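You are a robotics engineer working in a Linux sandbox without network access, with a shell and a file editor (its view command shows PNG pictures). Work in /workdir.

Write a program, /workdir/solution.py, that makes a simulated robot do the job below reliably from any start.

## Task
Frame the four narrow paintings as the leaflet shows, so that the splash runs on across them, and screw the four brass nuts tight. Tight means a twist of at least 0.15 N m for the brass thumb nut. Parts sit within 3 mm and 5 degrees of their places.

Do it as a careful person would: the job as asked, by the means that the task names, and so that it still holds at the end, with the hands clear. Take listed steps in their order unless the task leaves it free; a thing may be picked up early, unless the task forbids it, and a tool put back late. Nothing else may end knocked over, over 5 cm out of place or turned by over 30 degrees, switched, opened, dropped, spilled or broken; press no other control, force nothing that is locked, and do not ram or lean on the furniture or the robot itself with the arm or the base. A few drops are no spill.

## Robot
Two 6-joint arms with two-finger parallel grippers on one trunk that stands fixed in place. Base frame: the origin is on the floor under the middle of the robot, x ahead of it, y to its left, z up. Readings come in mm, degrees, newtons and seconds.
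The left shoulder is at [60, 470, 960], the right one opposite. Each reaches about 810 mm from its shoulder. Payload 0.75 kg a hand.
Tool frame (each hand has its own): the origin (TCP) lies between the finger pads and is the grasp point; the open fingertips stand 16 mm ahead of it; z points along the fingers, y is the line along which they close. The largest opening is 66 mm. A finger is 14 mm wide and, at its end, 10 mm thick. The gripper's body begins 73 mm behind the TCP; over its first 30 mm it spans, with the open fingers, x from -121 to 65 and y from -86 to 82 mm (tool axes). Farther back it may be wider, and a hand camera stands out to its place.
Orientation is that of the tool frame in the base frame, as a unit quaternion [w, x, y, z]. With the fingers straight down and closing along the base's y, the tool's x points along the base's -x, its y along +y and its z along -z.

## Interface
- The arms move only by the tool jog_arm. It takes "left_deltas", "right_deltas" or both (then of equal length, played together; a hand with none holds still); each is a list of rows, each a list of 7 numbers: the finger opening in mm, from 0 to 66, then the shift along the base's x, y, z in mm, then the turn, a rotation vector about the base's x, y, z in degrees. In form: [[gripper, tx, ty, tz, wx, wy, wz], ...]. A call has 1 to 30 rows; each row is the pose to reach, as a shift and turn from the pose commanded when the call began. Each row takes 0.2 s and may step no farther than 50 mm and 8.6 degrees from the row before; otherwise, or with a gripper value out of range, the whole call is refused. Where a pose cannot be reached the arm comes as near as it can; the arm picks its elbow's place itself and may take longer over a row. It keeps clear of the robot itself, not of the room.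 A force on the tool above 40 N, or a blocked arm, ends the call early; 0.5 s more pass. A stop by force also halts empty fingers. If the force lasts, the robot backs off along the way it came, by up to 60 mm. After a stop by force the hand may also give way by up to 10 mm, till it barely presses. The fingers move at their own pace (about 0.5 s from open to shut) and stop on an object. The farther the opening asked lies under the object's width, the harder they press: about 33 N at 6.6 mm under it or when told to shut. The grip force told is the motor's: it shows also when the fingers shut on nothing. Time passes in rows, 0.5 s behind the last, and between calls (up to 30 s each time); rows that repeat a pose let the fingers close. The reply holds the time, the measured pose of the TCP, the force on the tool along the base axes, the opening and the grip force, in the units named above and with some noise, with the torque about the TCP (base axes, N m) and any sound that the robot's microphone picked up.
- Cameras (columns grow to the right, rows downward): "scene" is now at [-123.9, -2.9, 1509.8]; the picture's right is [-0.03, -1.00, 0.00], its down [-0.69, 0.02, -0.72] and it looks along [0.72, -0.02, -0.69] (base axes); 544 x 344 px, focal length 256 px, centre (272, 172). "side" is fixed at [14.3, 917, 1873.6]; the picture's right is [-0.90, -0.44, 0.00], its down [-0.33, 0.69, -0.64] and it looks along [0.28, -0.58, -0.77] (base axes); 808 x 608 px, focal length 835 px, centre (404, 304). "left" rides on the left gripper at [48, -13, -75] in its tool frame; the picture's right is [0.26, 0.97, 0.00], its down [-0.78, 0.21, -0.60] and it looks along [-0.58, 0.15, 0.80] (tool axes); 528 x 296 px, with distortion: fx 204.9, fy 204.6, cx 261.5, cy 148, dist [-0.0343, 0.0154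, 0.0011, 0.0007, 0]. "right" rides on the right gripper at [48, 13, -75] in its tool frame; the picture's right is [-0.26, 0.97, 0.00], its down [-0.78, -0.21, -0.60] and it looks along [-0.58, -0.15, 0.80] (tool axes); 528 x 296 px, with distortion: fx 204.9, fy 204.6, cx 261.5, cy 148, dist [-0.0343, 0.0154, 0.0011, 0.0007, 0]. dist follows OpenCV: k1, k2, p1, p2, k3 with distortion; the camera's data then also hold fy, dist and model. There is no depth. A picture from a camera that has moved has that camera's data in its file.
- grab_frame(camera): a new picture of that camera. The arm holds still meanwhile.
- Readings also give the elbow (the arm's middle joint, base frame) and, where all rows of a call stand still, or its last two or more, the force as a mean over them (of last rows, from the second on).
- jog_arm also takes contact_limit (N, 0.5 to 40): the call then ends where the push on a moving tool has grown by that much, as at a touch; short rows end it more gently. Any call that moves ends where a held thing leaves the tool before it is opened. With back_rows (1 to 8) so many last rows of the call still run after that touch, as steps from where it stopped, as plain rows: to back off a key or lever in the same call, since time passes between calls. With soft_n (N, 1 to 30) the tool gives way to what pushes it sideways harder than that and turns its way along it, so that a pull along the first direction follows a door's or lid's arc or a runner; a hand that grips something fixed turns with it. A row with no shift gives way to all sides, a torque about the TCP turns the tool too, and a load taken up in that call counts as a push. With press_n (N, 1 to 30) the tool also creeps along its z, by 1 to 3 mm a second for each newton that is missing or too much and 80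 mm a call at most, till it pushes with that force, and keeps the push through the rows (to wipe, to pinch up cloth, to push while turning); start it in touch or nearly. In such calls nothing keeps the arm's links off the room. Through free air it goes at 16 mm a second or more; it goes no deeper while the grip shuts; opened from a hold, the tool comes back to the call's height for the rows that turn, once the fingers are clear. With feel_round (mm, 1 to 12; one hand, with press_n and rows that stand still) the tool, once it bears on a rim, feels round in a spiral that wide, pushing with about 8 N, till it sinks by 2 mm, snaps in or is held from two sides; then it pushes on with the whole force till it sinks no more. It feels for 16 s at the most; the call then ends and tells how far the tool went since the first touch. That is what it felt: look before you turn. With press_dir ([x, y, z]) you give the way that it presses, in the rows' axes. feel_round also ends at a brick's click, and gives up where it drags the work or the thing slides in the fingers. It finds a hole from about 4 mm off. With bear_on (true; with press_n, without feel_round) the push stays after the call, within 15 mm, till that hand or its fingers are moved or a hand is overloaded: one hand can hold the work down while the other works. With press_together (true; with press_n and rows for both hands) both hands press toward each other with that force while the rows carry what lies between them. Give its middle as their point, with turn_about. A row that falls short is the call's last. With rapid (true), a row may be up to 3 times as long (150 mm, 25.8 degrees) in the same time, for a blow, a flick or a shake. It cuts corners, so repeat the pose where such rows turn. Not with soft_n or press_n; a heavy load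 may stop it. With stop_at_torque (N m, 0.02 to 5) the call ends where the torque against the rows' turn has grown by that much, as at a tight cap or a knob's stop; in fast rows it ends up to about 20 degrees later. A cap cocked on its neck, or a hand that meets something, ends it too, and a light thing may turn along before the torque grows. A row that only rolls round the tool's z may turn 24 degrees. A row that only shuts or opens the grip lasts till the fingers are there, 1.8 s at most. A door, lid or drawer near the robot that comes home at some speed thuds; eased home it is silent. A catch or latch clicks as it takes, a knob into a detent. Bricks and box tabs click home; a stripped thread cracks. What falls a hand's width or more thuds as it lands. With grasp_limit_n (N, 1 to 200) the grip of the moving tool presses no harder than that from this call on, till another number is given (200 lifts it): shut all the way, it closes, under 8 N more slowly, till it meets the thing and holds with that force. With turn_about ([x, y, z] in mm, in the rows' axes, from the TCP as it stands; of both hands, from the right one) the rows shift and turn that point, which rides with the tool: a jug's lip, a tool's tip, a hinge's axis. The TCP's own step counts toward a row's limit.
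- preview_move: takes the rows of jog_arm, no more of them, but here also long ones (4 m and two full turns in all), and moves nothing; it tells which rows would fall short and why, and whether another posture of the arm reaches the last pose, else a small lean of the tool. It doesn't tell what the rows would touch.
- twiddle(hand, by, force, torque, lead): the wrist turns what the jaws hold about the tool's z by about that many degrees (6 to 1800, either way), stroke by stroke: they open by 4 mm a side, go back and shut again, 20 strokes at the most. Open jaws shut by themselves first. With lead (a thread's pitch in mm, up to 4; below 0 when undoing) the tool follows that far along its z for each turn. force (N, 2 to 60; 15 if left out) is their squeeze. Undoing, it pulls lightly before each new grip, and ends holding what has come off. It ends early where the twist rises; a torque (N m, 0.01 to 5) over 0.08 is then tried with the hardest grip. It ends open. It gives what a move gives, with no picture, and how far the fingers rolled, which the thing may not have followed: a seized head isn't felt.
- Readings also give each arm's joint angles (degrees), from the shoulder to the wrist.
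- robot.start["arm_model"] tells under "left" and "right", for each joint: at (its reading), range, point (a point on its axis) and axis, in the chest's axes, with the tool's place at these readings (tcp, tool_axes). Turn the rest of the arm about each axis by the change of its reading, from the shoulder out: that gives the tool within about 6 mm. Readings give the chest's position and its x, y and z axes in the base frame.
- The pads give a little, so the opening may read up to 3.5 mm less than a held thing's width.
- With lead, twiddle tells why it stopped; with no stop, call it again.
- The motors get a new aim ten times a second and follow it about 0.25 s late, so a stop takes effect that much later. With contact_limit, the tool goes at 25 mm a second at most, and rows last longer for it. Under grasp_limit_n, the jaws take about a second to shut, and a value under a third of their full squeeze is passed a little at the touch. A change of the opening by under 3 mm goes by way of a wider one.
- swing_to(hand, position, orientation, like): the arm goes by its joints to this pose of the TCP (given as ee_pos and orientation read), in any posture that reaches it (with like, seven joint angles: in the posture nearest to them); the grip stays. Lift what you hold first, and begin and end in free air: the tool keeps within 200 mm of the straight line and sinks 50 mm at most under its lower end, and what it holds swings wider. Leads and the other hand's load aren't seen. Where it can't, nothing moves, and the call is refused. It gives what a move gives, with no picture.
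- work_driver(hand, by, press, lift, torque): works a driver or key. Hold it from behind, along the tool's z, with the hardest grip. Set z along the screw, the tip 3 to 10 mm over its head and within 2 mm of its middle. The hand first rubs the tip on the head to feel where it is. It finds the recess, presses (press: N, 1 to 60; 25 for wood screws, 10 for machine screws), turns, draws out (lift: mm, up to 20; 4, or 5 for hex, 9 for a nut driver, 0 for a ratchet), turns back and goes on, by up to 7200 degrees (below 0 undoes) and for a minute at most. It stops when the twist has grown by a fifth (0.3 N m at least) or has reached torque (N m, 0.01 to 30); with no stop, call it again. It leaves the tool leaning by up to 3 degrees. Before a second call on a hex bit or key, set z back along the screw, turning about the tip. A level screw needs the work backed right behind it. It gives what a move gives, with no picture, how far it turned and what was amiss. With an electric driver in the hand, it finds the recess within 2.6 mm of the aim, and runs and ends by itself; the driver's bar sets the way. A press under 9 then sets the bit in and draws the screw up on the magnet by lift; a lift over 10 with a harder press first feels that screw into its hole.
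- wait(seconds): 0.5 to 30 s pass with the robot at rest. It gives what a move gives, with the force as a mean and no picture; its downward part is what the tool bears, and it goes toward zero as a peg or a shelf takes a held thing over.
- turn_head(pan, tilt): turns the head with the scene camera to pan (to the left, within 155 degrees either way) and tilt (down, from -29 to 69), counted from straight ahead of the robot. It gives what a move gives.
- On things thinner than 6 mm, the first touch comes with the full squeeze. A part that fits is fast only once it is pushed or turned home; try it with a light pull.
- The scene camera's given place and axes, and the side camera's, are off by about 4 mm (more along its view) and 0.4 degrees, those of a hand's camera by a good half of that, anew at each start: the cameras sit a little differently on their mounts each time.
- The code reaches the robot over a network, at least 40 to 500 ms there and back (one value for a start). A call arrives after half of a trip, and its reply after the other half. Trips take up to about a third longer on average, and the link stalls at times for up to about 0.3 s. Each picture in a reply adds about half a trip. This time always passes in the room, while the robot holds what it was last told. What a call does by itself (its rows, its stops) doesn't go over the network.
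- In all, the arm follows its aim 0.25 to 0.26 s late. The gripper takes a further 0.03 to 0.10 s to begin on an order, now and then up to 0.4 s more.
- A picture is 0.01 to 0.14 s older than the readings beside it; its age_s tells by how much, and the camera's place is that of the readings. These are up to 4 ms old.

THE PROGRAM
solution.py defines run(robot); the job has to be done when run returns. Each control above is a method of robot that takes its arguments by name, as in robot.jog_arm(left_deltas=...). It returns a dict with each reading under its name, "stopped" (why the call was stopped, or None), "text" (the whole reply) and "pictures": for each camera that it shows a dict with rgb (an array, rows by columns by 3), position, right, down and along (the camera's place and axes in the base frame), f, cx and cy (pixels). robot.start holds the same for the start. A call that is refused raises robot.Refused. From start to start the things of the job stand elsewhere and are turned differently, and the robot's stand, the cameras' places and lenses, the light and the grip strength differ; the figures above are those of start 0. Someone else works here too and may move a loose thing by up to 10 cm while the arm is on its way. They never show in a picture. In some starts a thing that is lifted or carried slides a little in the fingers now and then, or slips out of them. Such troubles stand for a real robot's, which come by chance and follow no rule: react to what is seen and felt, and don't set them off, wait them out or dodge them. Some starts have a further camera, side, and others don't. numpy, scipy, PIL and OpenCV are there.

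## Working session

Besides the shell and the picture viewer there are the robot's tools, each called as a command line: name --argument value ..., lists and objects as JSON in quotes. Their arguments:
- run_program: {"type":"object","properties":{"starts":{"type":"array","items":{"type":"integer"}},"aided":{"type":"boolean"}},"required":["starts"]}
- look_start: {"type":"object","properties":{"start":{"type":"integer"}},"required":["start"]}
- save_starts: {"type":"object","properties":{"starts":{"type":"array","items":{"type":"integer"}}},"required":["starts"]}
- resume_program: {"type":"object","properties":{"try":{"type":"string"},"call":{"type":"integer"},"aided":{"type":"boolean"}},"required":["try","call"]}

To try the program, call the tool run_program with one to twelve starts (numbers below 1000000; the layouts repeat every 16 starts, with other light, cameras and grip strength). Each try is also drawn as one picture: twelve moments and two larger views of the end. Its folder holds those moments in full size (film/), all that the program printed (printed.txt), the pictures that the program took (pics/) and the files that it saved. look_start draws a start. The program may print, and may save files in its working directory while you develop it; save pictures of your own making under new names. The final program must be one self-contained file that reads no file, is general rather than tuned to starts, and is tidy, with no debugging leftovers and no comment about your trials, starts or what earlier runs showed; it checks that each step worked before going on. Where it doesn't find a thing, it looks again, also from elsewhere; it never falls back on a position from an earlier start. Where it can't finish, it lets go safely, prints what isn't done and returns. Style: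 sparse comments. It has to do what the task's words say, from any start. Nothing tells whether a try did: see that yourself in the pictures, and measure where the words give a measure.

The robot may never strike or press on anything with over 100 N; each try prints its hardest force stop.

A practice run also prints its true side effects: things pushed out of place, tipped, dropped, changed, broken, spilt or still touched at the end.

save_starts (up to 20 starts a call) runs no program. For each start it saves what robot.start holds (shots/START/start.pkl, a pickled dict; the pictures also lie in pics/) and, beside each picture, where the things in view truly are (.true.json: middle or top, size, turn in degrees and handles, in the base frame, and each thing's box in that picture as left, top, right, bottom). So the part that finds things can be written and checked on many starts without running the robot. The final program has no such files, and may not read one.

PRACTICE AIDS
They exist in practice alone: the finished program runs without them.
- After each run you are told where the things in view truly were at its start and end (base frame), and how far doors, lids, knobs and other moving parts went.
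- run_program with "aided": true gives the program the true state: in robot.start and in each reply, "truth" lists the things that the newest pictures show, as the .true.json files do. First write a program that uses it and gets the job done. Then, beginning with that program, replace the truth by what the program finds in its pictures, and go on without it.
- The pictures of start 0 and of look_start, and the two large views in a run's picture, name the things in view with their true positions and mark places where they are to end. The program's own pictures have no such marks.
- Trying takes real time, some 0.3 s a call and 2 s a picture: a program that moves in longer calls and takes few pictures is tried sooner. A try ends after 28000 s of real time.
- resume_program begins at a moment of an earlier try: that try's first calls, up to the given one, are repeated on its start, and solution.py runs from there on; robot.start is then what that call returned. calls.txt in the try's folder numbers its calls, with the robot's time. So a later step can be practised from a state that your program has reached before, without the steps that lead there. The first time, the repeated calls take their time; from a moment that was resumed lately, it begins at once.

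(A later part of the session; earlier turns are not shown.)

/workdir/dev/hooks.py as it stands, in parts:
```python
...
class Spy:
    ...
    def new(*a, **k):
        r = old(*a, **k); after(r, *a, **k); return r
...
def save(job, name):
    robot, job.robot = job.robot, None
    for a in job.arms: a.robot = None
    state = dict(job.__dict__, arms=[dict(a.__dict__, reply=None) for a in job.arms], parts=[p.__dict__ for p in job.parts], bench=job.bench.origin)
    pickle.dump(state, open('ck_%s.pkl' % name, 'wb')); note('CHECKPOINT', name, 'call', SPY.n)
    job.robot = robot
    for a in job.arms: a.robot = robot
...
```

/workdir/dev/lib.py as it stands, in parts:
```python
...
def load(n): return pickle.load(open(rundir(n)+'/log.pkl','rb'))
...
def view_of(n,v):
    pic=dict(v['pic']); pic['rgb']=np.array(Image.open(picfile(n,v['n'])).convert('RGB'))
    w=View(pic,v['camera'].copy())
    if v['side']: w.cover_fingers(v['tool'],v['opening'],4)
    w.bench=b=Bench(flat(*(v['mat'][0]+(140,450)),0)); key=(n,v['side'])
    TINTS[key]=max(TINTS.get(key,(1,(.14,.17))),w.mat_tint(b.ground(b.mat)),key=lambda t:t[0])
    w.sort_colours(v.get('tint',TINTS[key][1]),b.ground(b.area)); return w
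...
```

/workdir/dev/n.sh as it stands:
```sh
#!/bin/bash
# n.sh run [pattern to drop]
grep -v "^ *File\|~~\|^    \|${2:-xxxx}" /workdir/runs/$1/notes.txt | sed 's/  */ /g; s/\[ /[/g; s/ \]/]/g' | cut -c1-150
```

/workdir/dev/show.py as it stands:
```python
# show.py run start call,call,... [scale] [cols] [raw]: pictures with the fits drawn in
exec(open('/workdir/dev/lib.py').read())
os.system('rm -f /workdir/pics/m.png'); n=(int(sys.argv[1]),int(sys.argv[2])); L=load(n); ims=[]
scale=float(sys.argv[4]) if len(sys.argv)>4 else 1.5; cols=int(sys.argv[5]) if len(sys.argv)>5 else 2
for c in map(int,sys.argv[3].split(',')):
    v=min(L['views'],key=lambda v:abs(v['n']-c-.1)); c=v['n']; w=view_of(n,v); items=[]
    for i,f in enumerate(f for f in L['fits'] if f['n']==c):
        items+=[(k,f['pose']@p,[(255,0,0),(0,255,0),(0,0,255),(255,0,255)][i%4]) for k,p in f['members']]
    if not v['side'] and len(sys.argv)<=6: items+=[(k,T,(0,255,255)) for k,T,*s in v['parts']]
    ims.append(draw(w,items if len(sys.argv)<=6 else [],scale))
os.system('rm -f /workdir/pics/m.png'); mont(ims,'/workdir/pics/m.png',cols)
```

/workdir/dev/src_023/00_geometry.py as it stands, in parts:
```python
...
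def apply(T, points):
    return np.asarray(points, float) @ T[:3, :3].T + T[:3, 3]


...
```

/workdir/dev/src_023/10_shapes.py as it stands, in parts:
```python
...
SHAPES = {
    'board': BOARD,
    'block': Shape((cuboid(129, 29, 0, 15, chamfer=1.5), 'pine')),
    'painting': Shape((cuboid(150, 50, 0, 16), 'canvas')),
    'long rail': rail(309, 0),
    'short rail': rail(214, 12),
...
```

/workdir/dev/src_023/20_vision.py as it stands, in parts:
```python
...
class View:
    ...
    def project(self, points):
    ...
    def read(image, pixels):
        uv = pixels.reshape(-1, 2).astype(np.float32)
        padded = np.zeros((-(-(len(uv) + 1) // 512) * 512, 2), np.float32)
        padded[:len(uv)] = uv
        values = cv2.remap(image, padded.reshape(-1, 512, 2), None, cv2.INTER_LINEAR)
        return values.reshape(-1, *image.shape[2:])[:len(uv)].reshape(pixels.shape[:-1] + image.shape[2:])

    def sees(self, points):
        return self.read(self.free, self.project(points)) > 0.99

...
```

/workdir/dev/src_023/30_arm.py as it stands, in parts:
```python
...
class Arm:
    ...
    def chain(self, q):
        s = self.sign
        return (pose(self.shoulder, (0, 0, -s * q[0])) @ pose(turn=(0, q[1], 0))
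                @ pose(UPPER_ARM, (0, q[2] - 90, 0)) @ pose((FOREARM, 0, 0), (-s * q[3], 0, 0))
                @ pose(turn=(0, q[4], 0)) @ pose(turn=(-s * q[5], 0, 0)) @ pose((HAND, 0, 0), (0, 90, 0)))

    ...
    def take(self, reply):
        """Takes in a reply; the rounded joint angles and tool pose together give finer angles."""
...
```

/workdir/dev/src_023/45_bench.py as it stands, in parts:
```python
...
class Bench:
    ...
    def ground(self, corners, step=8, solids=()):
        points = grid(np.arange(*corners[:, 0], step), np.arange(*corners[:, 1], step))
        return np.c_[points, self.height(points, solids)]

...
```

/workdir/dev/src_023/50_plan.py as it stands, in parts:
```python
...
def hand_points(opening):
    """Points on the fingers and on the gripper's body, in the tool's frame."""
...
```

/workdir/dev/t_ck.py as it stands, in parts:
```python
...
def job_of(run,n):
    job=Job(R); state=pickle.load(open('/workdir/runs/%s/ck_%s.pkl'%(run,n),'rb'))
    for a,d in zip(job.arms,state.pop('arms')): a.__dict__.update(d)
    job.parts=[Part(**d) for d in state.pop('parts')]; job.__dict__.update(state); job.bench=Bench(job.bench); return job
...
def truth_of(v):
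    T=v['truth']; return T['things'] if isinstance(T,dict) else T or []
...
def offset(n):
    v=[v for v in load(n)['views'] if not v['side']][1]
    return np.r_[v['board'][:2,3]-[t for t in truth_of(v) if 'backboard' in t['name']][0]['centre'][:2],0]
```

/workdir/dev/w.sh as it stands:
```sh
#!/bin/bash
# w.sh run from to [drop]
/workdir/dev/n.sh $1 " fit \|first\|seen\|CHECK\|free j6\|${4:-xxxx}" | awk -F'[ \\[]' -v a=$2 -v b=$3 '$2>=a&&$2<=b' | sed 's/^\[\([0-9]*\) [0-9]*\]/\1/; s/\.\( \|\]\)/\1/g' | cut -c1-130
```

```bash
cd /workdir; python - <<'E'
import re
for run,pat in (('022_start51',None),('023_start91',None)):
    L=open('runs/%s/notes.txt'%run).read().split('\n'); idx=[i for i,l in enumerate(L) if 'plan long rail' in l]
    on=False; out=[]
    for l in L:
        w=l.split()
        if len(w)>3 and w[2]=='plan': on='long rail' in l; 
        if on and len(w)>2 and w[2] in ('>','w','d','grip','TROUBLE'): out.append(w[0][1:]+' '+' '.join(w[2:]) if w[2] not in 'wd' else w[2])
    s=' | '.join(out); print(run); print(s[:2600])
E
```

```text
022_start51
308 grip 19.4 [-0.1 0.8 -1.2] | 312 > -1.2 0.6 36.7 1.0 45.4 m0.93 | d | 319 > -1.3 -3.7 34.2 -3.0 32.6 m0.99 | w | 322 > -0.1 0.6 32.1 0.5 18.6 m0.98 | w | 325 > 6.1 -3.4 34.5 -3.2 33.2 m0.95 | w | 328 > -0.2 0.2 32.0 0.6 21.4 m0.97 | d | 330 > -0.2 0.6 24.2 0.6 31.3 m0.98 | d | 332 > -0.5 -0.2 22.5 0.3 21.6 m0.99 | d | 334 > -0.7 0.1 11.9 0.4 11.6 m0.97 | d | 336 > -0.9 0.1 2.1 0.6 0.3 m0.95 | 346 grip 19.4 [ 2.7 0. -0.9] | 364 grip 19.3 [ 1.1 0. -2.8] | 368 > -1.8 0.7 37.2 -0.5 44.6 m0.82 | d | 375 > -1.0 -0.7 34.7 -0.3 35.3 m0.83 | w | 378 > 2.1 -4.9 29.9 -4.3 34.2 m0.88 | d | 380 > -0.8 -8.2 23.6 -6.3 35.1 m0.86 | d | 382 > -1.1 -4.8 25.9 -4.0 35.2 m0.80 | w | 385 > 2.6 -1.2 25.4 1.6 34.5 m0.75 | w | 388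 > 0.8 -0.6 26.5 -1.7 34.3 m0.72 | w | 391 > 1.1 -1.1 28.1 -1.9 34.7 m0.66 | w | 394 > 0.1 -0.5 28.7 -1.0 34.7 m0.69 | w | 397 > 1.1 -0.5 28.2 -0.6 36.0 m0.69 | w | 400 > 0.1 -0.2 26.4 -0.9 33.2 m0.67 | d | 402 > -0.4 -0.2 24.8 -0.6 30.0 m0.66 | w | 405 > 2.4 -0.8 25.7 -1.4 34.8 m0.66 | w | 408 > 4.1 -3.8 26.0 -0.5 35.3 m0.84 | w | 411 > 3.5 -2.4 24.1 0.9 35.7 m0.79 | w | 414 > 2.2 -1.2 24.6 -0.4 34.4 m0.84 | w | 417 > 1.9 -3.0 26.4 -1.1 32.9 m0.88 | w | 420 > 0.8 -0.9 25.6 -2.8 21.1 m0.80 | d | 422 > -0.9 0.1 16.3 -2.3 14.9 m0.80 | d | 424 > -1.4 -1.0 5.8 -2.9 4.2 m0.90 | d | 426 > -1.5 -0.1 -1.3 -3.2 -2.3 m0.75 | 439 grip 23.9 [ 1. 0.4 -1.1] | 453 grip 23.2 [ 0.7 -0.6 -1.3] | 466 grip 23.1 [ 1.7 -1.2 0.1] | 479 grip 23.3 [-0.5 -0.5 -1. ] | 492 grip 23.3 [ 1.8 0.1 -0.9] | 505 grip 23.4 [ 1.7 -1.6 -0.2] | 508 TROUBLE forced drop | 521 grip 0.1 [ 0.3 -0.3 -1.9] | 521 TROUBLE a long rail was not gripped well | 535 grip 0.0 [-0.3 -0.8 -1.2] | 535 TROUBLE a long rail was not gripped well | 545 grip 0.0 [ 0.7 0.3 -0.6] | 545 TROUBLE a long rail was not gripped well | 555 grip 19.2 [ 1.5 -1.3 -0.2] | 559 > -0.7 -0.9 32.9 2.1 42.6 m0.99 | d | 562 > -2.3 -0.3 31.4 5.2 23.6 m0.95 | w | 565 > 1.3 2.3 31.8 5.5 11.5 m0.98 | w | 568 > 0.3 3.4 31.9 8.5 8.5 m0.97 | w | 571 > 2.2 3.7 31.7 7.1 7.2 m0.98 | w | 574 > -0.6 4.5 32.1 7.7 6.3 m0.95 | w | 577 > 1.1 6.8 31.9 10.3 19.7 m0.96 | w | 580 > 0.1 0.9 32.4 7.1 3.5 m0.95 | 580 TROUBLE a long rail does not go in | 597 TROUBLE the left arm stopped in row 2 (left hand): the held thing left the tool; the commanded pose is now the measured one | 607 grip 0.0 [-1.1 1.1 -2.5] | 607 TROUBLE a long rail was not gripped well
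023_start91
250 grip 19.1 [ 0.2 -0.4 0.8] | 254 > -0.2 2.3 37.2 1.7 48.1 m1.00 | d | 257 > -0.3 -0.5 25.7 -0.7 35.4 m0.98 | d | 259 > -0.1 0.0 24.1 -0.1 23.9 m0.99 | d | 261 > -0.4 -0.5 12.8 -0.9 12.0 m0.97 | d | 263 > -0.5 -0.5 1.3 -1.0 1.1 m0.97 | 273 grip 19.5 [-0.6 -0.2 -0.3] | 277 > -0.2 -0.4 35.0 0.2 40.4 m0.93 | d | 279 > 0.5 -0.1 29.9 0.8 32.3 m0.92 | d | 281 > 1.4 0.7 28.8 1.5 33.1 m0.91 | w | 284 > 1.4 0.9 29.0 -0.4 29.7 m0.91 | d | 286 > 2.0 1.5 28.6 0.5 33.8 m0.95 | w | 289 > 0.9 0.6 28.9 -1.0 32.3 m0.93 | w | 292 > 1.5 0.5 28.9 -0.1 29.5 m0.91 | d | 294 > 1.5 1.5 28.9 1.0 33.3 m0.92 | w | 297 > 1.2 1.2 29.2 -0.9 29.7 m0.94 | d | 299 > 1.8 2.4 29.1 0.4 31.3 m0.90 | w | 302 > -0.0 1.1 28.9 1.5 32.3 m0.95 | w | 305 > 1.2 1.2 29.1 -0.6 30.0 m0.87 | d | 307 > 1.6 1.7 29.0 0.2 30.5 m0.93 | w | 310 > 0.3 0.8 29.0 2.7 30.9 m0.91 | w | 313 > 0.9 0.5 28.7 -0.3 30.3 m0.92 | w | 316 > 3.1 -0.9 23.4 -0.9 25.0 m0.92 | d | 318 > 1.3 0.1 13.8 -0.6 16.8 m0.82 | d | 320 > -0.1 -0.6 8.6 -0.3 5.0 m0.92 | d | 322 > 0.1 0.3 -0.8 -0.1 0.0 m0.91
```

View /workdir/start0/pics/000_side.png

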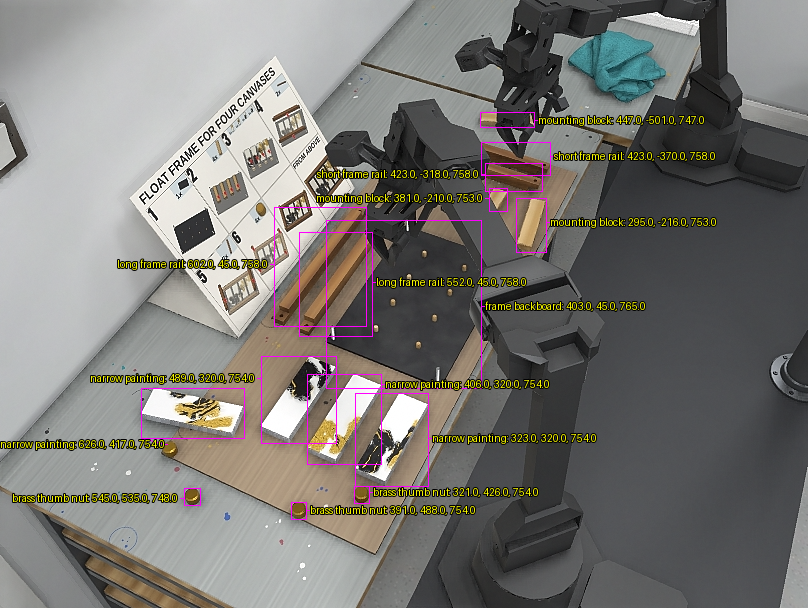

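```bash
cd /workdir; dev/w.sh 023_start91 500 650 | head -90
```

```text
501 face 0.93 [0.05]
501 => True nut y0 true [520 197 784] y63 t0
505 grip 19.5 [-4.5 -3 -16.4]
505 TROUBLE a nut was not gripped well
510 try nut [471 -62 771]
512 face 0.95 [0.05]
512 => True nut y0 true [521 197 784] y64 t0
512 plan NONE
514 => False nut y0 true [521 197 784] y64 t0
514 rival fallen nut m0.66 e0.58
514 face 0.11 []
514 => True fallen nut y103 true [521 197 784] y64 t0
514 plan fallen nut left>(375,343,753,150) p42 o0 r0 c6 at [460 -32 772]
517 face 0.50 [0.07]
517 => True nut y103 true [521 197 784] y64 t0
517 plan nut right p10 o0 r0 c4 at [462 -38 769]
520 => False nut y103 true [521 197 784] y64 t0
520 => False nut y103 true [521 197 784] y64 t0
520 rival fallen nut m0.64 e0.61
520 face -0.17 []
520 => True fallen nut y-5 true [521 197 784] y64 t0
520 plan fallen nut right>(384,-311,746,29) p10 o0 r0 c42 at [450 -31 770]
522 rival fallen nut m0.63 e0.63
522 face 0.38 [0.35]
522 => True fallen nut y-68 true [521 197 784] y64 t0
522 plan fallen nut right>(375,-316,753,-150) p42 o0 r0 c7 at [453 -39 770]
525 => False fallen nut y-68 true [521 197 784] y64 t0
525 face 0.97 [0.05]
525 => True nut y0 true [521 197 784] y64 t0
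525 plan nut right p10 o0 r0 c3 at [437 -54 771]
527 face 0.89 [0.1]
527 => True nut y0 true [521 197 784] y64 t0
529 grip 0.0 [0.9 0.1 -1.3]
529 TROUBLE a nut was not gripped well
534 try nut [471 -62 771]
536 => False nut y0 true [521 197 784] y64 t0
536 rival fallen nut m0.72 e0.72
536 face -0.30 [0.14]
536 => True fallen nut y172 true [521 197 784] y64 t0
536 plan fallen nut left>(375,343,753,150) p42 o0 r0 c7 at [465 -33 771]
539 face 0.93 [0.07]
539 => True nut y0 true [521 197 784] y64 t0
539 plan nut right p0 o3 r0 c4 at [436 -50 771]
542 face 0.93 [0.06]
542 => True nut y0 true [521 197 784] y64 t0
544 grip 0.0 [-0 0 -0.7]
544 TROUBLE a nut was not gripped well
549 try nut [471 -62 771]
551 => False nut y0 true [521 197 784] y64 t0
551 => False nut y0 true [521 197 784] y64 t0
551 try nut [357 5 752]
554 face 0.94 [0.03]
554 => True nut y0 true [521 197 784] y64 t0
554 plan nut left>(346,5,771,-51) p0 o3 r0 c14 at [349 3 771]
556 face 0.94 [0.03]
556 => True nut y0 true [521 197 784] y64 t0
556 plan nut left>(346,5,771,-51) p0 o3 r0 c14 at [348 3 771]
558 face 0.93 [0.04]
558 => True nut y0 true [521 197 784] y64 t0
562 grip 18.5 [-5.2 -3.7 -16.2]
562 TROUBLE a nut was not gripped well
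567 try nut [492 -68 752]
569 face 0.96 [0.06]
569 => True nut y0 true [523 197 784] y65 t0
569 plan NONE
571 => False nut y0 true [523 197 784] y65 t0
571 face 0.96 [0.1]
571 => True nut y0 true [523 197 784] y65 t0
571 plan nut right p10 o0 r0 c4 at [464 -29 771]
573 rival fallen nut m0.61 e0.56
573 face 0.39 [0.2]
573 => True fallen nut y168 true [523 197 784] y65 t0
573 plan fallen nut left>(375,343,753,150) p42 o0 r0 c9 at [456 -25 772]
576 face 0.91 [0.08]
576 => True nut y0 true [523 197 784] y65 t0
576 plan nut right p0 o3 r0 c4 at [441 -51 771]
579 face 0.93 [0.07]
579 => True nut y0 true [523 197 784] y65 t0
581 grip 0.2 [1.8 1 1.6]
581 TROUBLE a nut was not gripped well
586 try nut [475 -65 771]
588 => False nut y0 true [523 197 784] y65 t0
588 rival fallen nut m0.70 e0.70
588 face 0.14 []
588 => True fallen nut y-51 true [523 197 784] y65 t0
588 plan fallen nut right>(434,-302,753,90) p28 o0 r0 c13 at [460 -36 771]
590 face 0.96 [0.01]
590 => True nut y0 true [523 197 784] y65 t0
590 plan nut right p10 o0 r0 c5 at [435 -25 772]
592 rival fallen nut m0.62 e0.45
```

```bash
cd /workdir; dev/w.sh 023_start91 400 502 "face\|roll\|>\| d$\| w$" | tail -42; python - <<'E'
exec(open('dev/t_ck.py').read())
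L=load((23,91))
for v in L['views']:
    if not v['side']: print(v['n'],[(np.array(t['centre']).astype(int).tolist(),t['tilt']) for t in truth_of(v) if 'nut' in t['name']],[(p[1][:3,3].round().astype(int).tolist(),p[2]) for p in v['parts'] if 'nut' in p[0]]) if v['n'] in (500,499,498,510,509,508,507) or v['n']<60 else 0
print(offset((23,91)))
E
```

```text
405 put [-2.1 0.4 -0 -0 -0.1 0.1] m0.97
405 plan nut left p0 o3 r0 c2 at [478 572 740]
408 plan nut left p0 o3 r0 c1 at [483 585 740]
412 grip 19.7 [0.1 -0.2 -0.4]
414 stud [-0.5 0.6]
419 rim 7.2 down 2.8
423 put [0.4 -0 -0.8 0 -0 0] m0.79
462 pushed [412 89] -1.1 lack 27.8
464 pushed [413 82] -2.3 lack 20.0
466 pushed [413 77] -3.5 lack 13.0
468 pushed [413 71] -4.7 lack 5.4
470 pushed [413 65] -5.9 lack -2.0
472 pushed [414 63] -6.3 lack -4.1
479 grip 19.5 [0.5 -0.3 -0.3]
491 grip 20.1 [0.1 -0.2 -0.1]
4 [([338, 578, 748], 0), ([482, 585, 748], 0), ([641, 343, 751], 23)] []
40 [([338, 578, 748], 0), ([482, 585, 748], 0), ([641, 343, 751], 23)] []
510 [([338, 578, 748], 0), ([521, 197, 784], 0), ([642, 343, 751], 22)] [([352, 2, 752], 'lost'), ([336, 564, 740], 'loose'), ([525, 197, 776], 'mounted'), ([629, 333, 746], 'loose')]
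[ 6.17 -1.89  0.  ]
```

```bash
cd /workdir; dev/n.sh 023_start91 " fit " | awk -F'[ \\[]' '$2>=472&&$2<=505' | cut -c1-140; python dev/show.py 23 91 474,477,489,501 0.9 2 raw
```

```text
[472 946] pushed [414. 63.] -6.3 lack -4.1
[473 955] plan nut left>(346,4,771,-51) p0 o3 r0 c12 at [598. 508. 746.]
[475 963] first nut m0.98 e0.97 h0.02
[475 963] seen nut [603. 520. 754.] y0 t0 m0.98 e0.97
[475 963] face 0.93 [0.02]
[475 963] => True nut y0 true [641 343 751] y89 t22
[475 963] plan nut left>(346,4,771,-51) p0 o3 r0 c12 at [603. 520. 746.]
[477 971] first nut m0.92 e0.88 h0.04
[477 971] seen nut [603. 520. 754.] y-0 t0 m0.92 e0.88
[477 971] face 0.94 [0.04]
[477 971] => True nut y0 true [641 343 751] y89 t22
[479 974] grip 19.5 [0.5 -0.3 -0.3]
[485 986] plan nut left>(347,4,771,-51) p0 o3 r0 c13 at [347. 5. 771.]
[487 995] first nut m0.93 e0.91 h0.05
[487 995] seen nut [347. 5. 779.] y0 t0 m0.93 e0.91
[487 995] face 0.94 [0.05]
[487 995] => True nut y0 true [520 197 784] y63 t0
[487 995] plan nut left>(347,4,771,-51) p0 o3 r0 c13 at [347. 5. 771.]
[489 1004] first nut m0.94 e0.91 h0.05
[489 1004] seen nut [347. 5. 779.] y0 t0 m0.94 e0.91
[489 1004] face 0.94 [0.05]
[489 1004] => True nut y0 true [520 197 784] y63 t0
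[491 1008] grip 20.1 [0.1 -0.2 -0.1]
[497 1018] plan nut left>(346,5,771,-51) p0 o3 r0 c13 at [346. 5. 771.]
[499 1027] first nut m0.93 e0.91 h0.02
[499 1027] seen nut [345. 6. 779.] y0 t0 m0.93 e0.91
[499 1027] face 0.94 [0.02]
[499 1027] => True nut y0 true [520 197 784] y63 t0
[499 1027] plan nut left>(346,5,771,-51) p0 o3 r0 c13 at [345. 6. 771.]
[501 1036] first nut m0.99 e0.99 h0.05
[501 1036] seen nut [352. 2. 760.] y0 t0 m0.99 e0.99
[501 1036] face 0.93 [0.05]
[501 1036] => True nut y0 true [520 197 784] y63 t0
[505 1043] grip 19.5 [-4.5 -3. -16.4]
[505 1043] TROUBLE a nut was not gripped well
```

View /workdir/pics/m.png

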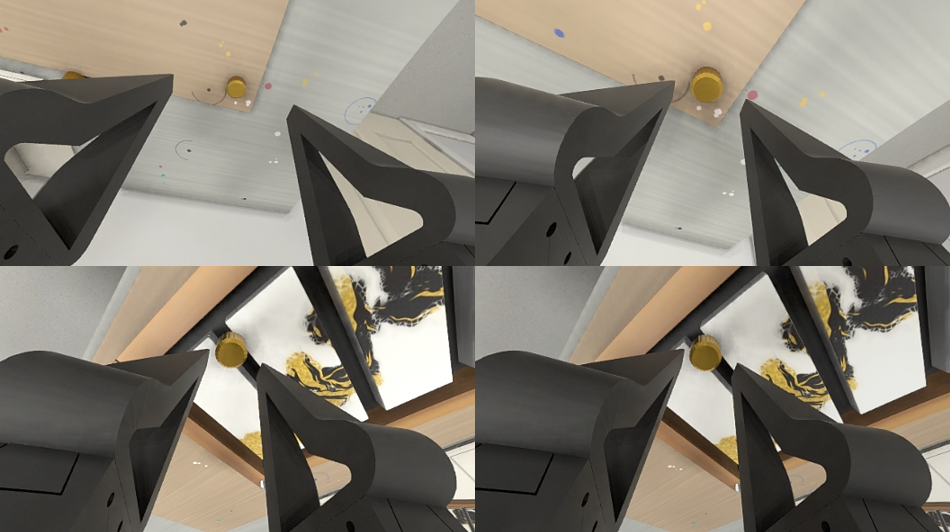

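```bash
cd /workdir; echo false; dev/n.sh 023_start91 " fit " | awk -F'[ \\[]' '$2>=510' | grep seen | grep -o "nut.*" | awk '{print $(NF-1),$NF}' | tr '\n' ' '; echo; echo true; cat runs/021_*/notes.txt | grep -i "seen nut\|fit nut" | grep -o "m[ ]\?[01]\.[0-9]* e[ ]\?[01]\.[0-9]*" | sed 's/ //g' | sort | awk '{a[NR]=$0} END{for(i=1;i<=NR;i+=int(NR/25)) printf "%s ", a[i]; print NR}'; grep -h "nut" runs/021_start35/notes.txt | head -12
```

```text
false
m0.88 e0.86 m0.93 e0.92 m0.66 e0.58 m0.68 e0.57 m0.77 e0.75 m0.81 e0.82 m0.64 e0.61 m0.63 e0.63 m0.82 e0.79 m0.67 e0.66 m0.75 e0.62 m0.81 e0.83 m0.72 e0.72 m0.71 e0.68 m0.69 e0.61 m0.84 e0.83 m0.81 e0.83 m0.89 e0.88 m0.93 e0.90 m0.89 e0.87 m0.81 e0.73 m0.84 e0.83 m0.61 e0.54 m0.61 e0.56 m0.74 e0.70 m0.70 e0.62 m0.79 e0.70 m0.70 e0.70 m0.62 e0.55 m0.62 e0.45 m0.54 e0.48 m0.67 e0.61 m0.61 e0.54 m0.92 e0.84 m0.63 e0.62 m0.65 e0.48 m0.75 e0.75 m0.63 e0.55 m0.99 e0.99 m1.00 e1.00 m0.67 e0.68 m0.57 e0.57 m0.58 e0.56 m0.64 e0.60 m0.61 e0.58 m0.94 e0.95 m0.64 e0.63 m1.00 e1.00 m0.88 e0.80 m0.63 e0.52 m0.68 e0.61 m0.61 e0.58 m1.00 e1.00 m0.56 e0.55 m0.75 e0.67 m0.72 e0.66 m0.75 e0.73 
true
m0.00e0.00 m0.14e0.13 m0.28e0.27 m0.35e0.17 m0.39e0.38 m0.44e0.40 m0.49e0.53 m0.54e0.61 m0.58e0.48 m0.62e0.47 m0.65e0.54 m0.66e0.68 m0.71e0.63 m0.73e0.60 m0.75e0.72 m0.78e0.73 m0.80e0.83 m0.84e0.86 m0.86e0.87 m0.88e0.89 m0.90e0.93 m0.93e0.88 m0.95e0.92 m0.97e0.97 m0.98e0.99 m1.00e0.99 m1.00e1.00 471
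[372 674] plan nut left p10 o0 r0 c2 at [537. 347. 746.]
[375 681]   fit nut m 0.99 e 1.00 n 75 d [ 1.2  0.   0.1  0.   0.  -0. ] sd [0.5 0.3 1.  0.6 0.6 0. ]
[375 681] plan nut left p10 o0 r0 c2 at [548. 353. 746.]
[377 684]   fit nut m 0.91 e 0.92 n 128 d [ 0.2 -0.3 -0.2  0.1 -0.   0. ] sd [0.4 0.2 0.7 0.6 0.6 0. ]
[381 691]   fit nut m 1.00 e 1.00 n 78 d [ 1.4  0.3 -0.4  0.3  0.3  0. ] sd [0.5 0.2 0.6 1.  2.7 0.5]
[392 709]   fit nut m 0.62 e 0.76 n 78 d [-0.  -0.2 -1.7  0.  -0.  -0. ] sd [0.8 0.4 2.1 0.5 0.5 0. ]
[442 844] plan nut left>(327,0,771,-59) p0 o3 r0 c12 at [297. 432. 740.]
[445 854]   fit nut m 0.97 e 1.00 n 75 d [ 2.5  0.5 -0.2 -0.  -0.   0. ] sd [0.5 0.3 1.  0.6 0.6 0. ]
[445 854] plan nut left>(327,0,771,-59) p0 o3 r0 c12 at [304. 441. 740.]
[447 861]   fit nut m 0.97 e 0.99 n 121 d [ 0.5 -0.6 -0.5  0.  -0.1  0. ] sd [0.4 0.2 0.8 0.6 0.6 0. ]
[451 869]   fit nut m 0.95 e 0.96 n 73 d [-1.  -0.  -3.4  0.  -0.6 -0. ] sd [0.6 0.2 0.8 1.  2.7 0.5]
[455 876] plan nut right p0 o3 r0 c2 at [325.   5. 771.]
```

```bash
cd /workdir; dev/w.sh 023_start55 395 470 "face\|>\| d$\| w$" | head -40; echo; dev/w.sh 023_start57 100 470 "face\|>\| d$\| w$" | grep -n "TROUBLE\|DROP\|TRIAL" | cut -c1-110| head -30
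```

```text
397 try short rail [405 -389 746]
399 plan NONE
401 plan NONE
401 TROUBLE no short rail can be reached
405 plan NONE
407 plan NONE
407 TROUBLE no short rail can be reached
411 plan NONE
413 plan NONE
413 TROUBLE no short rail can be reached
417 plan NONE
419 plan NONE
419 TROUBLE no short rail can be reached
423 plan NONE
425 plan NONE
425 TROUBLE no short rail can be reached
429 plan NONE
431 plan NONE
431 TROUBLE no short rail can be reached
435 plan NONE
437 plan NONE
437 TROUBLE no short rail can be reached
441 plan NONE
443 plan NONE
443 TROUBLE no short rail can be reached
447 Traceback (most recent call last):

3:103 TROUBLE the right arm fell short
6:117 TROUBLE the right arm fell short
9:132 TROUBLE the right arm fell short
12:147 TROUBLE the right arm fell short
14:162 DROP at [287 -253 830]
15:164 TROUBLE forced drop
19:173 TROUBLE no block can be reached
```

```bash
cd /workdir; dev/w.sh 023_start55 380 402 ">\| d$\| w$" | head -20; python dev/show.py 23 55 397,399,401 0.9 3; cp pics/m.png pics/m1.png; dev/w.sh 023_start57 160 175 | head -20; python dev/show.py 23 57 169,171,173 0.9 3; python -c "
from PIL import Image
a,b=Image.open('pics/m1.png'),Image.open('pics/m.png'); c=Image.new('RGB',(max(a.width,b.width),a.height+b.height)); c.paste(a,(0,0)); c.paste(b,(0,a.height)); c.save('pics/m.png')"
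```

```text
384 put [-0.9 0.6 -0.3 0.3 -0.2 -0.1] m0.86
384 TRIAL short rail 2
391 grip 19.2 [-0.6 -0.2 -1.4]
392 STOP jog_arm stopped in row 8 (right hand): the held thing left the tool; the commanded pose is now the measured one
392 TROUBLE forced the right arm stopped in row 8 (right hand): the held thing left the tool; the commanded pose is now the measur
397 try short rail [405 -389 746]
399 plan NONE
401 plan NONE
401 TROUBLE no short rail can be reached
161 grip 13.9 [-0.3 -0.7 0.4]
162 DROP at [287 -253 830]
164 TROUBLE forced drop
169 try block [321 -254 746]
171 face 0.89 [1.43 1.85]
171 => True upturned block y86 true [326 -248 753] y87 t180
171 face 0.87 [0.06 0.05]
171 => True block y89 true [381 -260 753] y-90 t0
171 plan NONE
173 face -0.87 [1.53 2.07]
173 => True upturned block y86 true [326 -248 753] y87 t180
173 face 0.87 [0.06 0.05]
173 => True block y89 true [381 -260 753] y-90 t0
173 plan NONE
173 TROUBLE no block can be reached
```

View /workdir/pics/m.png

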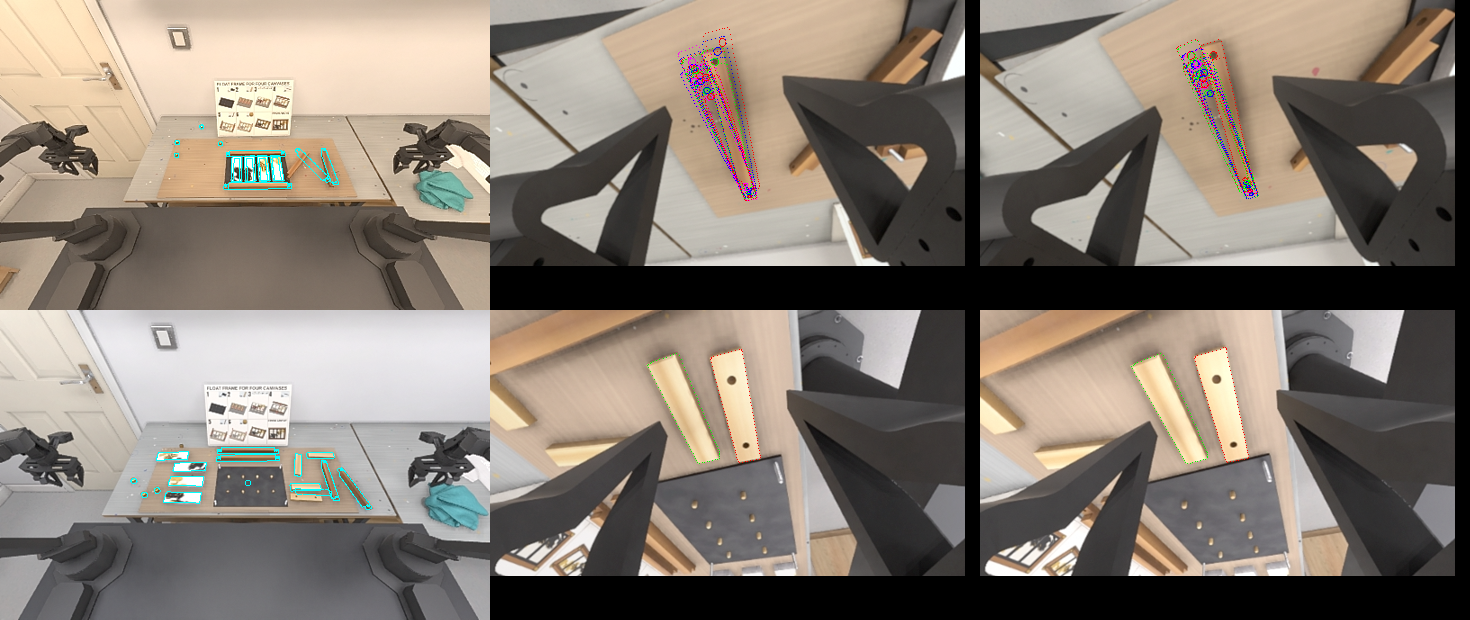

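```bash
cd /workdir; grep -n "STOP\|fell short" runs/023_start64/notes.txt | cut -c1-160 | head -8; python - <<'E'
exec(open('dev/t_ck.py').read())
for s in (64,57):
  L=load((23,s)); job=job_of('023_start%d'%s,0); k=0
  for c,name,kw,r in L['log']:
    if name=='jog_arm' and (r['stopped'] and 'force' in r['stopped'] or 'robot\'s body' in r['text']):
        a=job.arms['right_deltas' in kw]; a.take(r); T=a.chain(a.q)
        P=apply(T,hand_points(r[a.side+'_opening'])); B=P[P[:,0].argsort()[:2]]
        print(s,c,T[:3,3].round(),'x',T[:3,0].round(1),'z',T[:3,2].round(2),'nearest',B.round().tolist(),(r['stopped'] or '')[:60],[l[:110] for l in r['text'].split('\n') if 'body' in l][:1]); k+=1
        if k>3: break
E
python - <<'E'
import json,numpy as np
def ray(cam,u,v):
    j=json.load(open('/workdir/start0/pics/000_%s.json'%cam)); 
    d=np.array(j['along'])+(u-j['cx'])/j['f']*np.array(j['right'])+(v-j['cy'])/j['f']*np.array(j['down']); return np.array(j['position']),d
for z in (760,780,800,833):
    p,d=ray('side',470,470); print(z,(p+d*(z-p[2])/d[2]).round(), end=' '); p,d=ray('side',600,165); print((p+d*(z-p[2])/d[2]).round())
E
```

```text
66:[61 129] STOP jog_arm stopped in row 8 (left hand): the held thing left the tool; the commanded pose is now the measured one
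595:[348 592] STOP jog_arm stopped in row 3 (right hand): the force on the tool passed its limit at 41 N (the readings are from after the stop); the commanded p
615:[363 618] STOP jog_arm stopped in row 4 (right hand): the force on the tool passed its limit at 40 N (the readings are from after the stop); the commanded p
692:[394 671] STOP jog_arm stopped in row 4 (right hand): the force on the tool passed its limit at 40 N (the readings are from after the stop); the commanded p
714:[409 699] STOP jog_arm stopped in row 4 (right hand): the force on the tool passed its limit at 42 N (the readings are from after the stop); the commanded p
743:[440 755] STOP jog_arm time: 755.3 left_ee_pos: [255.6, 558.8, 962.7] left_orientation: [0.01, -0.036, 0.998, -0.047] left_contact_force: [0.5, 0.7, 0.9] le
744:[440 755] TROUBLE the right arm fell short
746:[445 764] STOP jog_arm time: 763.9 left_ee_pos: [255.6, 558.8, 962.7] left_orientation: [0.01, -0.036, 0.998, -0.047] left_contact_force: [0.2, 0.1, -0.2] l
64 348 [ 304. -464.  785.] x [-1.  -0.1 -0.2] z [ 0.17 -0.05 -0.98] nearest [[218.0, -468.0, 844.0], [218.0, -468.0, 844.0]] stopped in row 3 (right hand): the force on the tool passed  []
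64 363 [ 295. -464.  779.] x [-1.  -0.1 -0.1] z [ 0.15 -0.04 -0.99] nearest [[210.0, -468.0, 841.0], [210.0, -468.0, 841.0]] stopped in row 4 (right hand): the force on the tool passed  []
64 394 [ 295. -464.  781.] x [-1.  -0.1 -0.1] z [ 0.15 -0.06 -0.99] nearest [[210.0, -467.0, 843.0], [210.0, -467.0, 843.0]] stopped in row 4 (right hand): the force on the tool passed  []
64 409 [ 304. -470.  785.] x [-1.  -0.1 -0.2] z [ 0.18 -0.08 -0.98] nearest [[217.0, -469.0, 843.0], [217.0, -469.0, 843.0]] stopped in row 4 (right hand): the force on the tool passed  []
57 89 [ 301. -252.  838.] x [-0.1 -1.   0.1] z [ 0.74 -0.18 -0.65] nearest [[186.0, -272.0, 825.0], [191.0, -237.0, 821.0]]  ["right hand out of reach, approached as far as the arm can: row 15 (row 15: the arm would meet the robot's body"]
57 103 [ 302. -255.  841.] x [ 0.2  1.  -0.1] z [ 0.72 -0.21 -0.66] nearest [[185.0, -269.0, 829.0], [192.0, -235.0, 825.0]]  ["right hand out of reach, approached as far as the arm can: row 13 (row 13: the arm would meet the robot's body"]
57 117 [ 302. -253.  838.] x [-0.2 -1.   0.1] z [ 0.74 -0.18 -0.65] nearest [[186.0, -272.0, 824.0], [192.0, -238.0, 820.0]]  ["right hand out of reach, approached as far as the arm can: row 13 (row 13: the arm would meet the robot's body"]
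57 132 [ 301. -250.  837.] x [-0.3 -0.9  0.2] z [ 0.7  -0.35 -0.63] nearest [[183.0, -255.0, 826.0], [193.0, -222.0, 819.0]]  ["right hand out of reach, approached as far as the arm can: row 13 (row 13: the arm would meet the robot's body"]
760 [192. 325. 760.] [ 224. -426.  760.]
780 [189. 335. 780.] [ 220. -402.  780.]
800 [185. 346. 800.] [ 217. -378.  800.]
833 [180. 363. 833.] [ 210. -338.  833.]
```

View /workdir/start0/pics/000_scene.png

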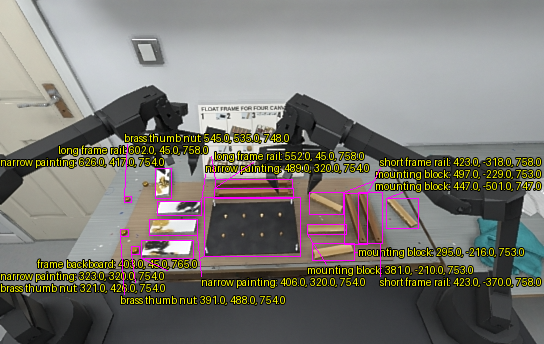

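```bash
cd /workdir; cut -c1-150 dev/src/25_splash.py; cat dev/ed.py dev/t_one.py; python dev/show.py 23 91 510,512,527,542 1 2
```

```text
# The leaflet's picture from above, one block for each painting: white, black (#), gold (O), mixed.
SPLASH = """
    .... .... ..o. ooOO
    .... .... ..Oo OoOx
    .... .... .ooO x:OO
    .... ...o xxoO ooOO
    .... ...: xxxO o.oo
    .::. oo.: #xx: o...
    :##x ##:: .xx. o...
    .### ##xx ooO. ....
    :o## ##:x x... ....
    #:## ##:: :... ....
    x:## ##:. .... ....
    :xo: ##:. .... ....
"""
PAINTS = {'.': (1, 1, 1), ':': (0.62, 0.62, 0.63), '#': (0.25, 0.25, 0.27),
          'o': (0.95, 0.87, 0.66), 'O': (0.9, 0.74, 0.33), 'x': (0.6, 0.52, 0.3)}
PANELS = np.array([[PAINTS[c] for c in row] for row in SPLASH.split()]).reshape(12, 4, 4, 3).swapaxes(0, 1)


def panel_misfit(view, T):
    """How unlike each panel the painting at T looks: as it lies, and turned round."""
    points = apply(T, grid(np.linspace(72, -72, 36), np.linspace(22, -22, 12), [16]))
    rgb, seen = view.read(view.smooth, view.project(points)), view.sees(points)
    white = np.median(rgb[rgb[:, 2] >= np.percentile(rgb[:, 2], 75)], 0)
    cells = (rgb / (white + 1)).reshape(12, 3, 4, 3, 3).mean((1, 3))
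    seen = seen.reshape(12, 3, 4, 3).all((1, 3))
    return np.transpose([(np.square(PANELS[:, ::way, ::way] - cells).sum(3) * seen).sum((1, 2)) for way in (1, -1)])


def splash_rating(view, panel, distance):
    """A function that tells how well the picture at each place (x, y, z, yaw) follows the panel, up to 1."""
    blurred = cv2.GaussianBlur(view.rgb, (0, 0), 3.5 * view.focal[0] / distance)
    x, y = grid(np.linspace(68.75, -68.75, 12), np.linspace(18.75, -18.75, 4)).T

    def rating(places):
        cos, sin = np.cos(np.radians(places[:, 3:])), np.sin(np.radians(places[:, 3:]))
        pixels = view.project(places[:, None, :3] + np.dstack([cos * x - sin * y, sin * x + cos * y, 0 * cos * x + 16]))
        seen = view.read(view.free, pixels)[..., None] + 1e-6
        a, b = (seen * (v - (seen * v).sum(1, keepdims=True) / seen.sum(1, keepdims=True))
                for v in (view.read(blurred, pixels) / 255, PANELS[panel].reshape(-1, 3)))
        return (a * b).sum((1, 2)) / np.sqrt(((a * a).sum((1, 2)) + 0.3) * np.square(PANELS[panel] - PANELS[panel].mean((0, 1))).sum())

    return rating


@functools.cache
def light_outline(panel):
    """A painting's shape with only those edges that stand out against the dark backboard."""
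    shape = Shape((cuboid(150, 50, 0, 16), 'light'))
    x, y = shape.edges[0][:, :2].T
    rows = [np.clip((75 + reach - x) // 12.5, 0, 11).astype(int) for reach in (-5, 5)]
    column = np.clip((25 - y) // 12.5, 0, 3).astype(int)
    shape.edges[0] = shape.edges[0][np.all([PANELS[panel][row, column, 0] > 0.8 for row in rows], 0)]
    return shape


def edit(file,*pairs):
    file='/workdir/dev/'+file; s=open(file).read()
    for a,b in pairs:
        assert a in s,(file,a)
        s=s.replace(a,b)
    open(file,'w').write(s)
def between(file,a,b,new):
    file='/workdir/dev/'+file; s=open(file).read(); i=s.index(a); j=s.index(b,i) if b else len(s)
    open(file,'w').write(s[:i]+new+s[j:])
# t_one.py run start:call:name ... : locate again from scratch
exec(open('/workdir/dev/t_ck.py').read())
import time
for a in sys.argv[2:]:
    s,c,name=a.split(':'); n=(int(sys.argv[1]),int(s)); v=min(load(n)['views'],key=lambda v:abs(v['n']-int(c)-.1)); job=job_at(n,v); w=view_of(n,v); off=offset(n)
    aim=apply(v['tool'],(-25,0,100 if v['opening']>65 and v['tool'][2,3]>830 else 30))
    part=min((p for p in job.parts if name in p.kind and p.state!='mounted'),key=lambda p:np.linalg.norm((p.pose[:3,3]-aim)[:2])-99*(p.state=='lost'))
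    part.state='lost'; NOTES.clear(); t0=time.time(); ok=job.locate(part,w); mid=apply(part.pose,(0,0,part.shape.height/2))-off
    t=min((t for t in truth_of(v) if KIND.get(t['name'])==part.name),key=lambda t:np.linalg.norm(t['centre']-mid))
    print(a,ok,part.kind,(mid-t['centre']).round(),'y%d/%d t%d/%d'%(yaw_of(part.pose),t['yaw'],tilt_of(part.pose),t['tilt']),'%.0fs'%(time.time()-t0),[x for x in NOTES if x[:4]!='seen'])
```

View /workdir/pics/m.png

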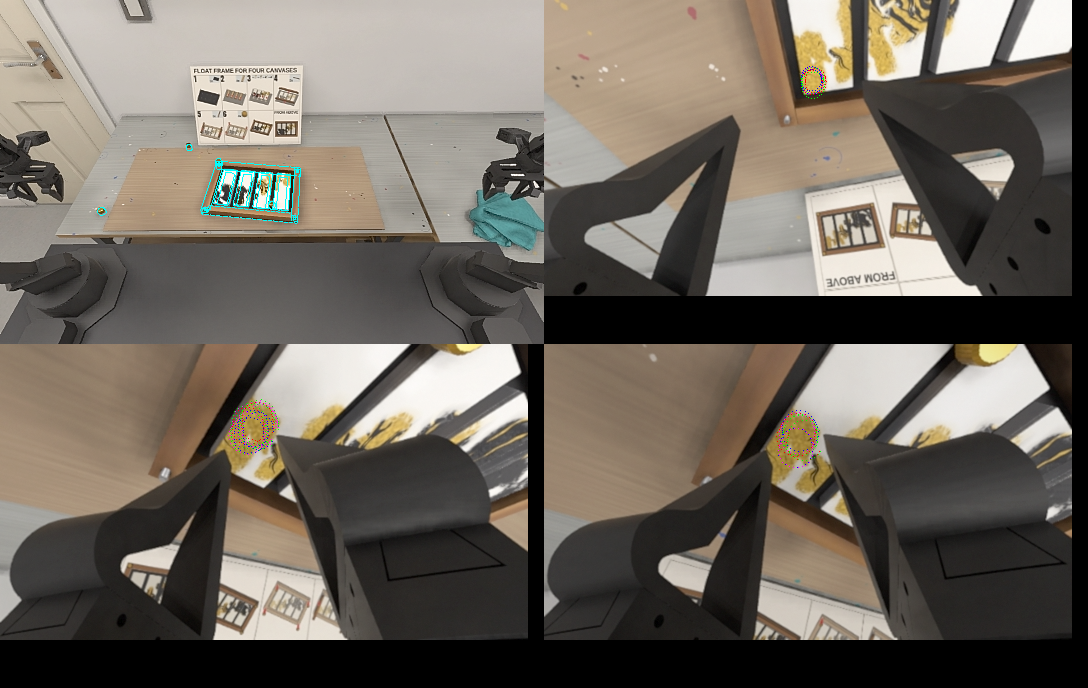

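```bash
cd /workdir; cat > dev/t_gold.py <<'E'
exec(open('/workdir/dev/t_ck.py').read())
def stats(w,T):
    px=w.project(apply(T,SHAPES['nut'].corners)); m=np.zeros(w.free.shape,np.uint8); cv2.fillConvexPoly(m,cv2.convexHull(px.round().astype(np.int32)),1)
    m=(cv2.erode(m,np.ones((3,3)))>0)&(w.free>0)
    if m.sum()<10: return '-'
    t=w.tone[m]; b=w.bench; g=w.read(w.tone,w.project((G:=b.ground(b.mat))[w.sees(G)])); lev=np.median(g[np.linalg.norm(g[:,:2]-TINTS_,axis=1)<.05,2]) if len(g) else 5
    return 'light %s gb %s rg %s'%tuple(np.percentile(x,(15,50,85)).round(2) for x in (t[:,2]-lev,t[:,1]-TINTS_[1],t[:,0]-TINTS_[0]))
n=(23,91); L=load(n)
for c in (408,410,475,477,487,489,501,554,512,517,527,539,542,569,579):
    v=min(L['views'],key=lambda v:abs(v['n']-c-.1)); w=view_of(n,v); TINTS_=np.array(v['tint'])
    f=max((f for f in L['fits'] if f['n']==v['n'] and f['members'][0][0]=='nut'),key=lambda f:f['match'],default=None)
    if f: print(c,f['pose'][:3,3].round(),stats(w,f['pose']))
E
python dev/t_gold.py
```

```text
408 [483. 585. 740.] light [-0.5  -0.24 -0.22] gb [0.44 0.83 0.95] rg [0.06 0.12 0.13]
410 [483. 585. 740.] light [-0.53 -0.5  -0.34] gb [0.38 0.96 1.02] rg [0.05 0.14 0.16]
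475 [603. 520. 746.] light [-0.54 -0.38 -0.31] gb [0.61 0.85 0.93] rg [0.11 0.13 0.15]
477 [603. 520. 746.] light [-0.61 -0.56 -0.35] gb [0.54 0.91 0.96] rg [0.12 0.13 0.15]
487 [347.   5. 771.] light [-0.51 -0.42 -0.3 ] gb [0.35 0.85 0.92] rg [0.07 0.14 0.15]
489 [347.   5. 771.] light [-0.77 -0.62 -0.31] gb [0.34 0.93 1.01] rg [0.07 0.14 0.15]
501 [352.   2. 752.] light [-0.75 -0.65 -0.34] gb [0.58 0.99 1.06] rg [0.11 0.14 0.16]
554 [349.   3. 771.] light [-0.66 -0.6  -0.38] gb [0.41 0.94 1.  ] rg [0.08 0.14 0.16]
512 [472. -58. 752.] light [0.1  0.16 0.2 ] gb [0.58 0.67 0.71] rg [0.05 0.06 0.06]
517 [462. -37. 769.] light [0.07 0.17 0.41] gb [-0.14  0.49  0.68] rg [-0.14  0.03  0.06]
527 [434. -50. 770.] light [-0.08 -0.02  0.06] gb [0.53 0.72 0.77] rg [0.05 0.08 0.09]
539 [436. -51. 771.] light [0.12 0.18 0.24] gb [0.5  0.64 0.69] rg [0.03 0.05 0.06]
542 [434. -51. 771.] light [-0.07 -0.    0.07] gb [0.55 0.73 0.78] rg [0.06 0.09 0.1 ]
569 [476. -55. 752.] light [0.14 0.2  0.24] gb [0.56 0.65 0.69] rg [0.04 0.06 0.07]
579 [438. -52. 771.] light [-0.04  0.03  0.1 ] gb [0.54 0.72 0.77] rg [0.06 0.08 0.1 ]
```

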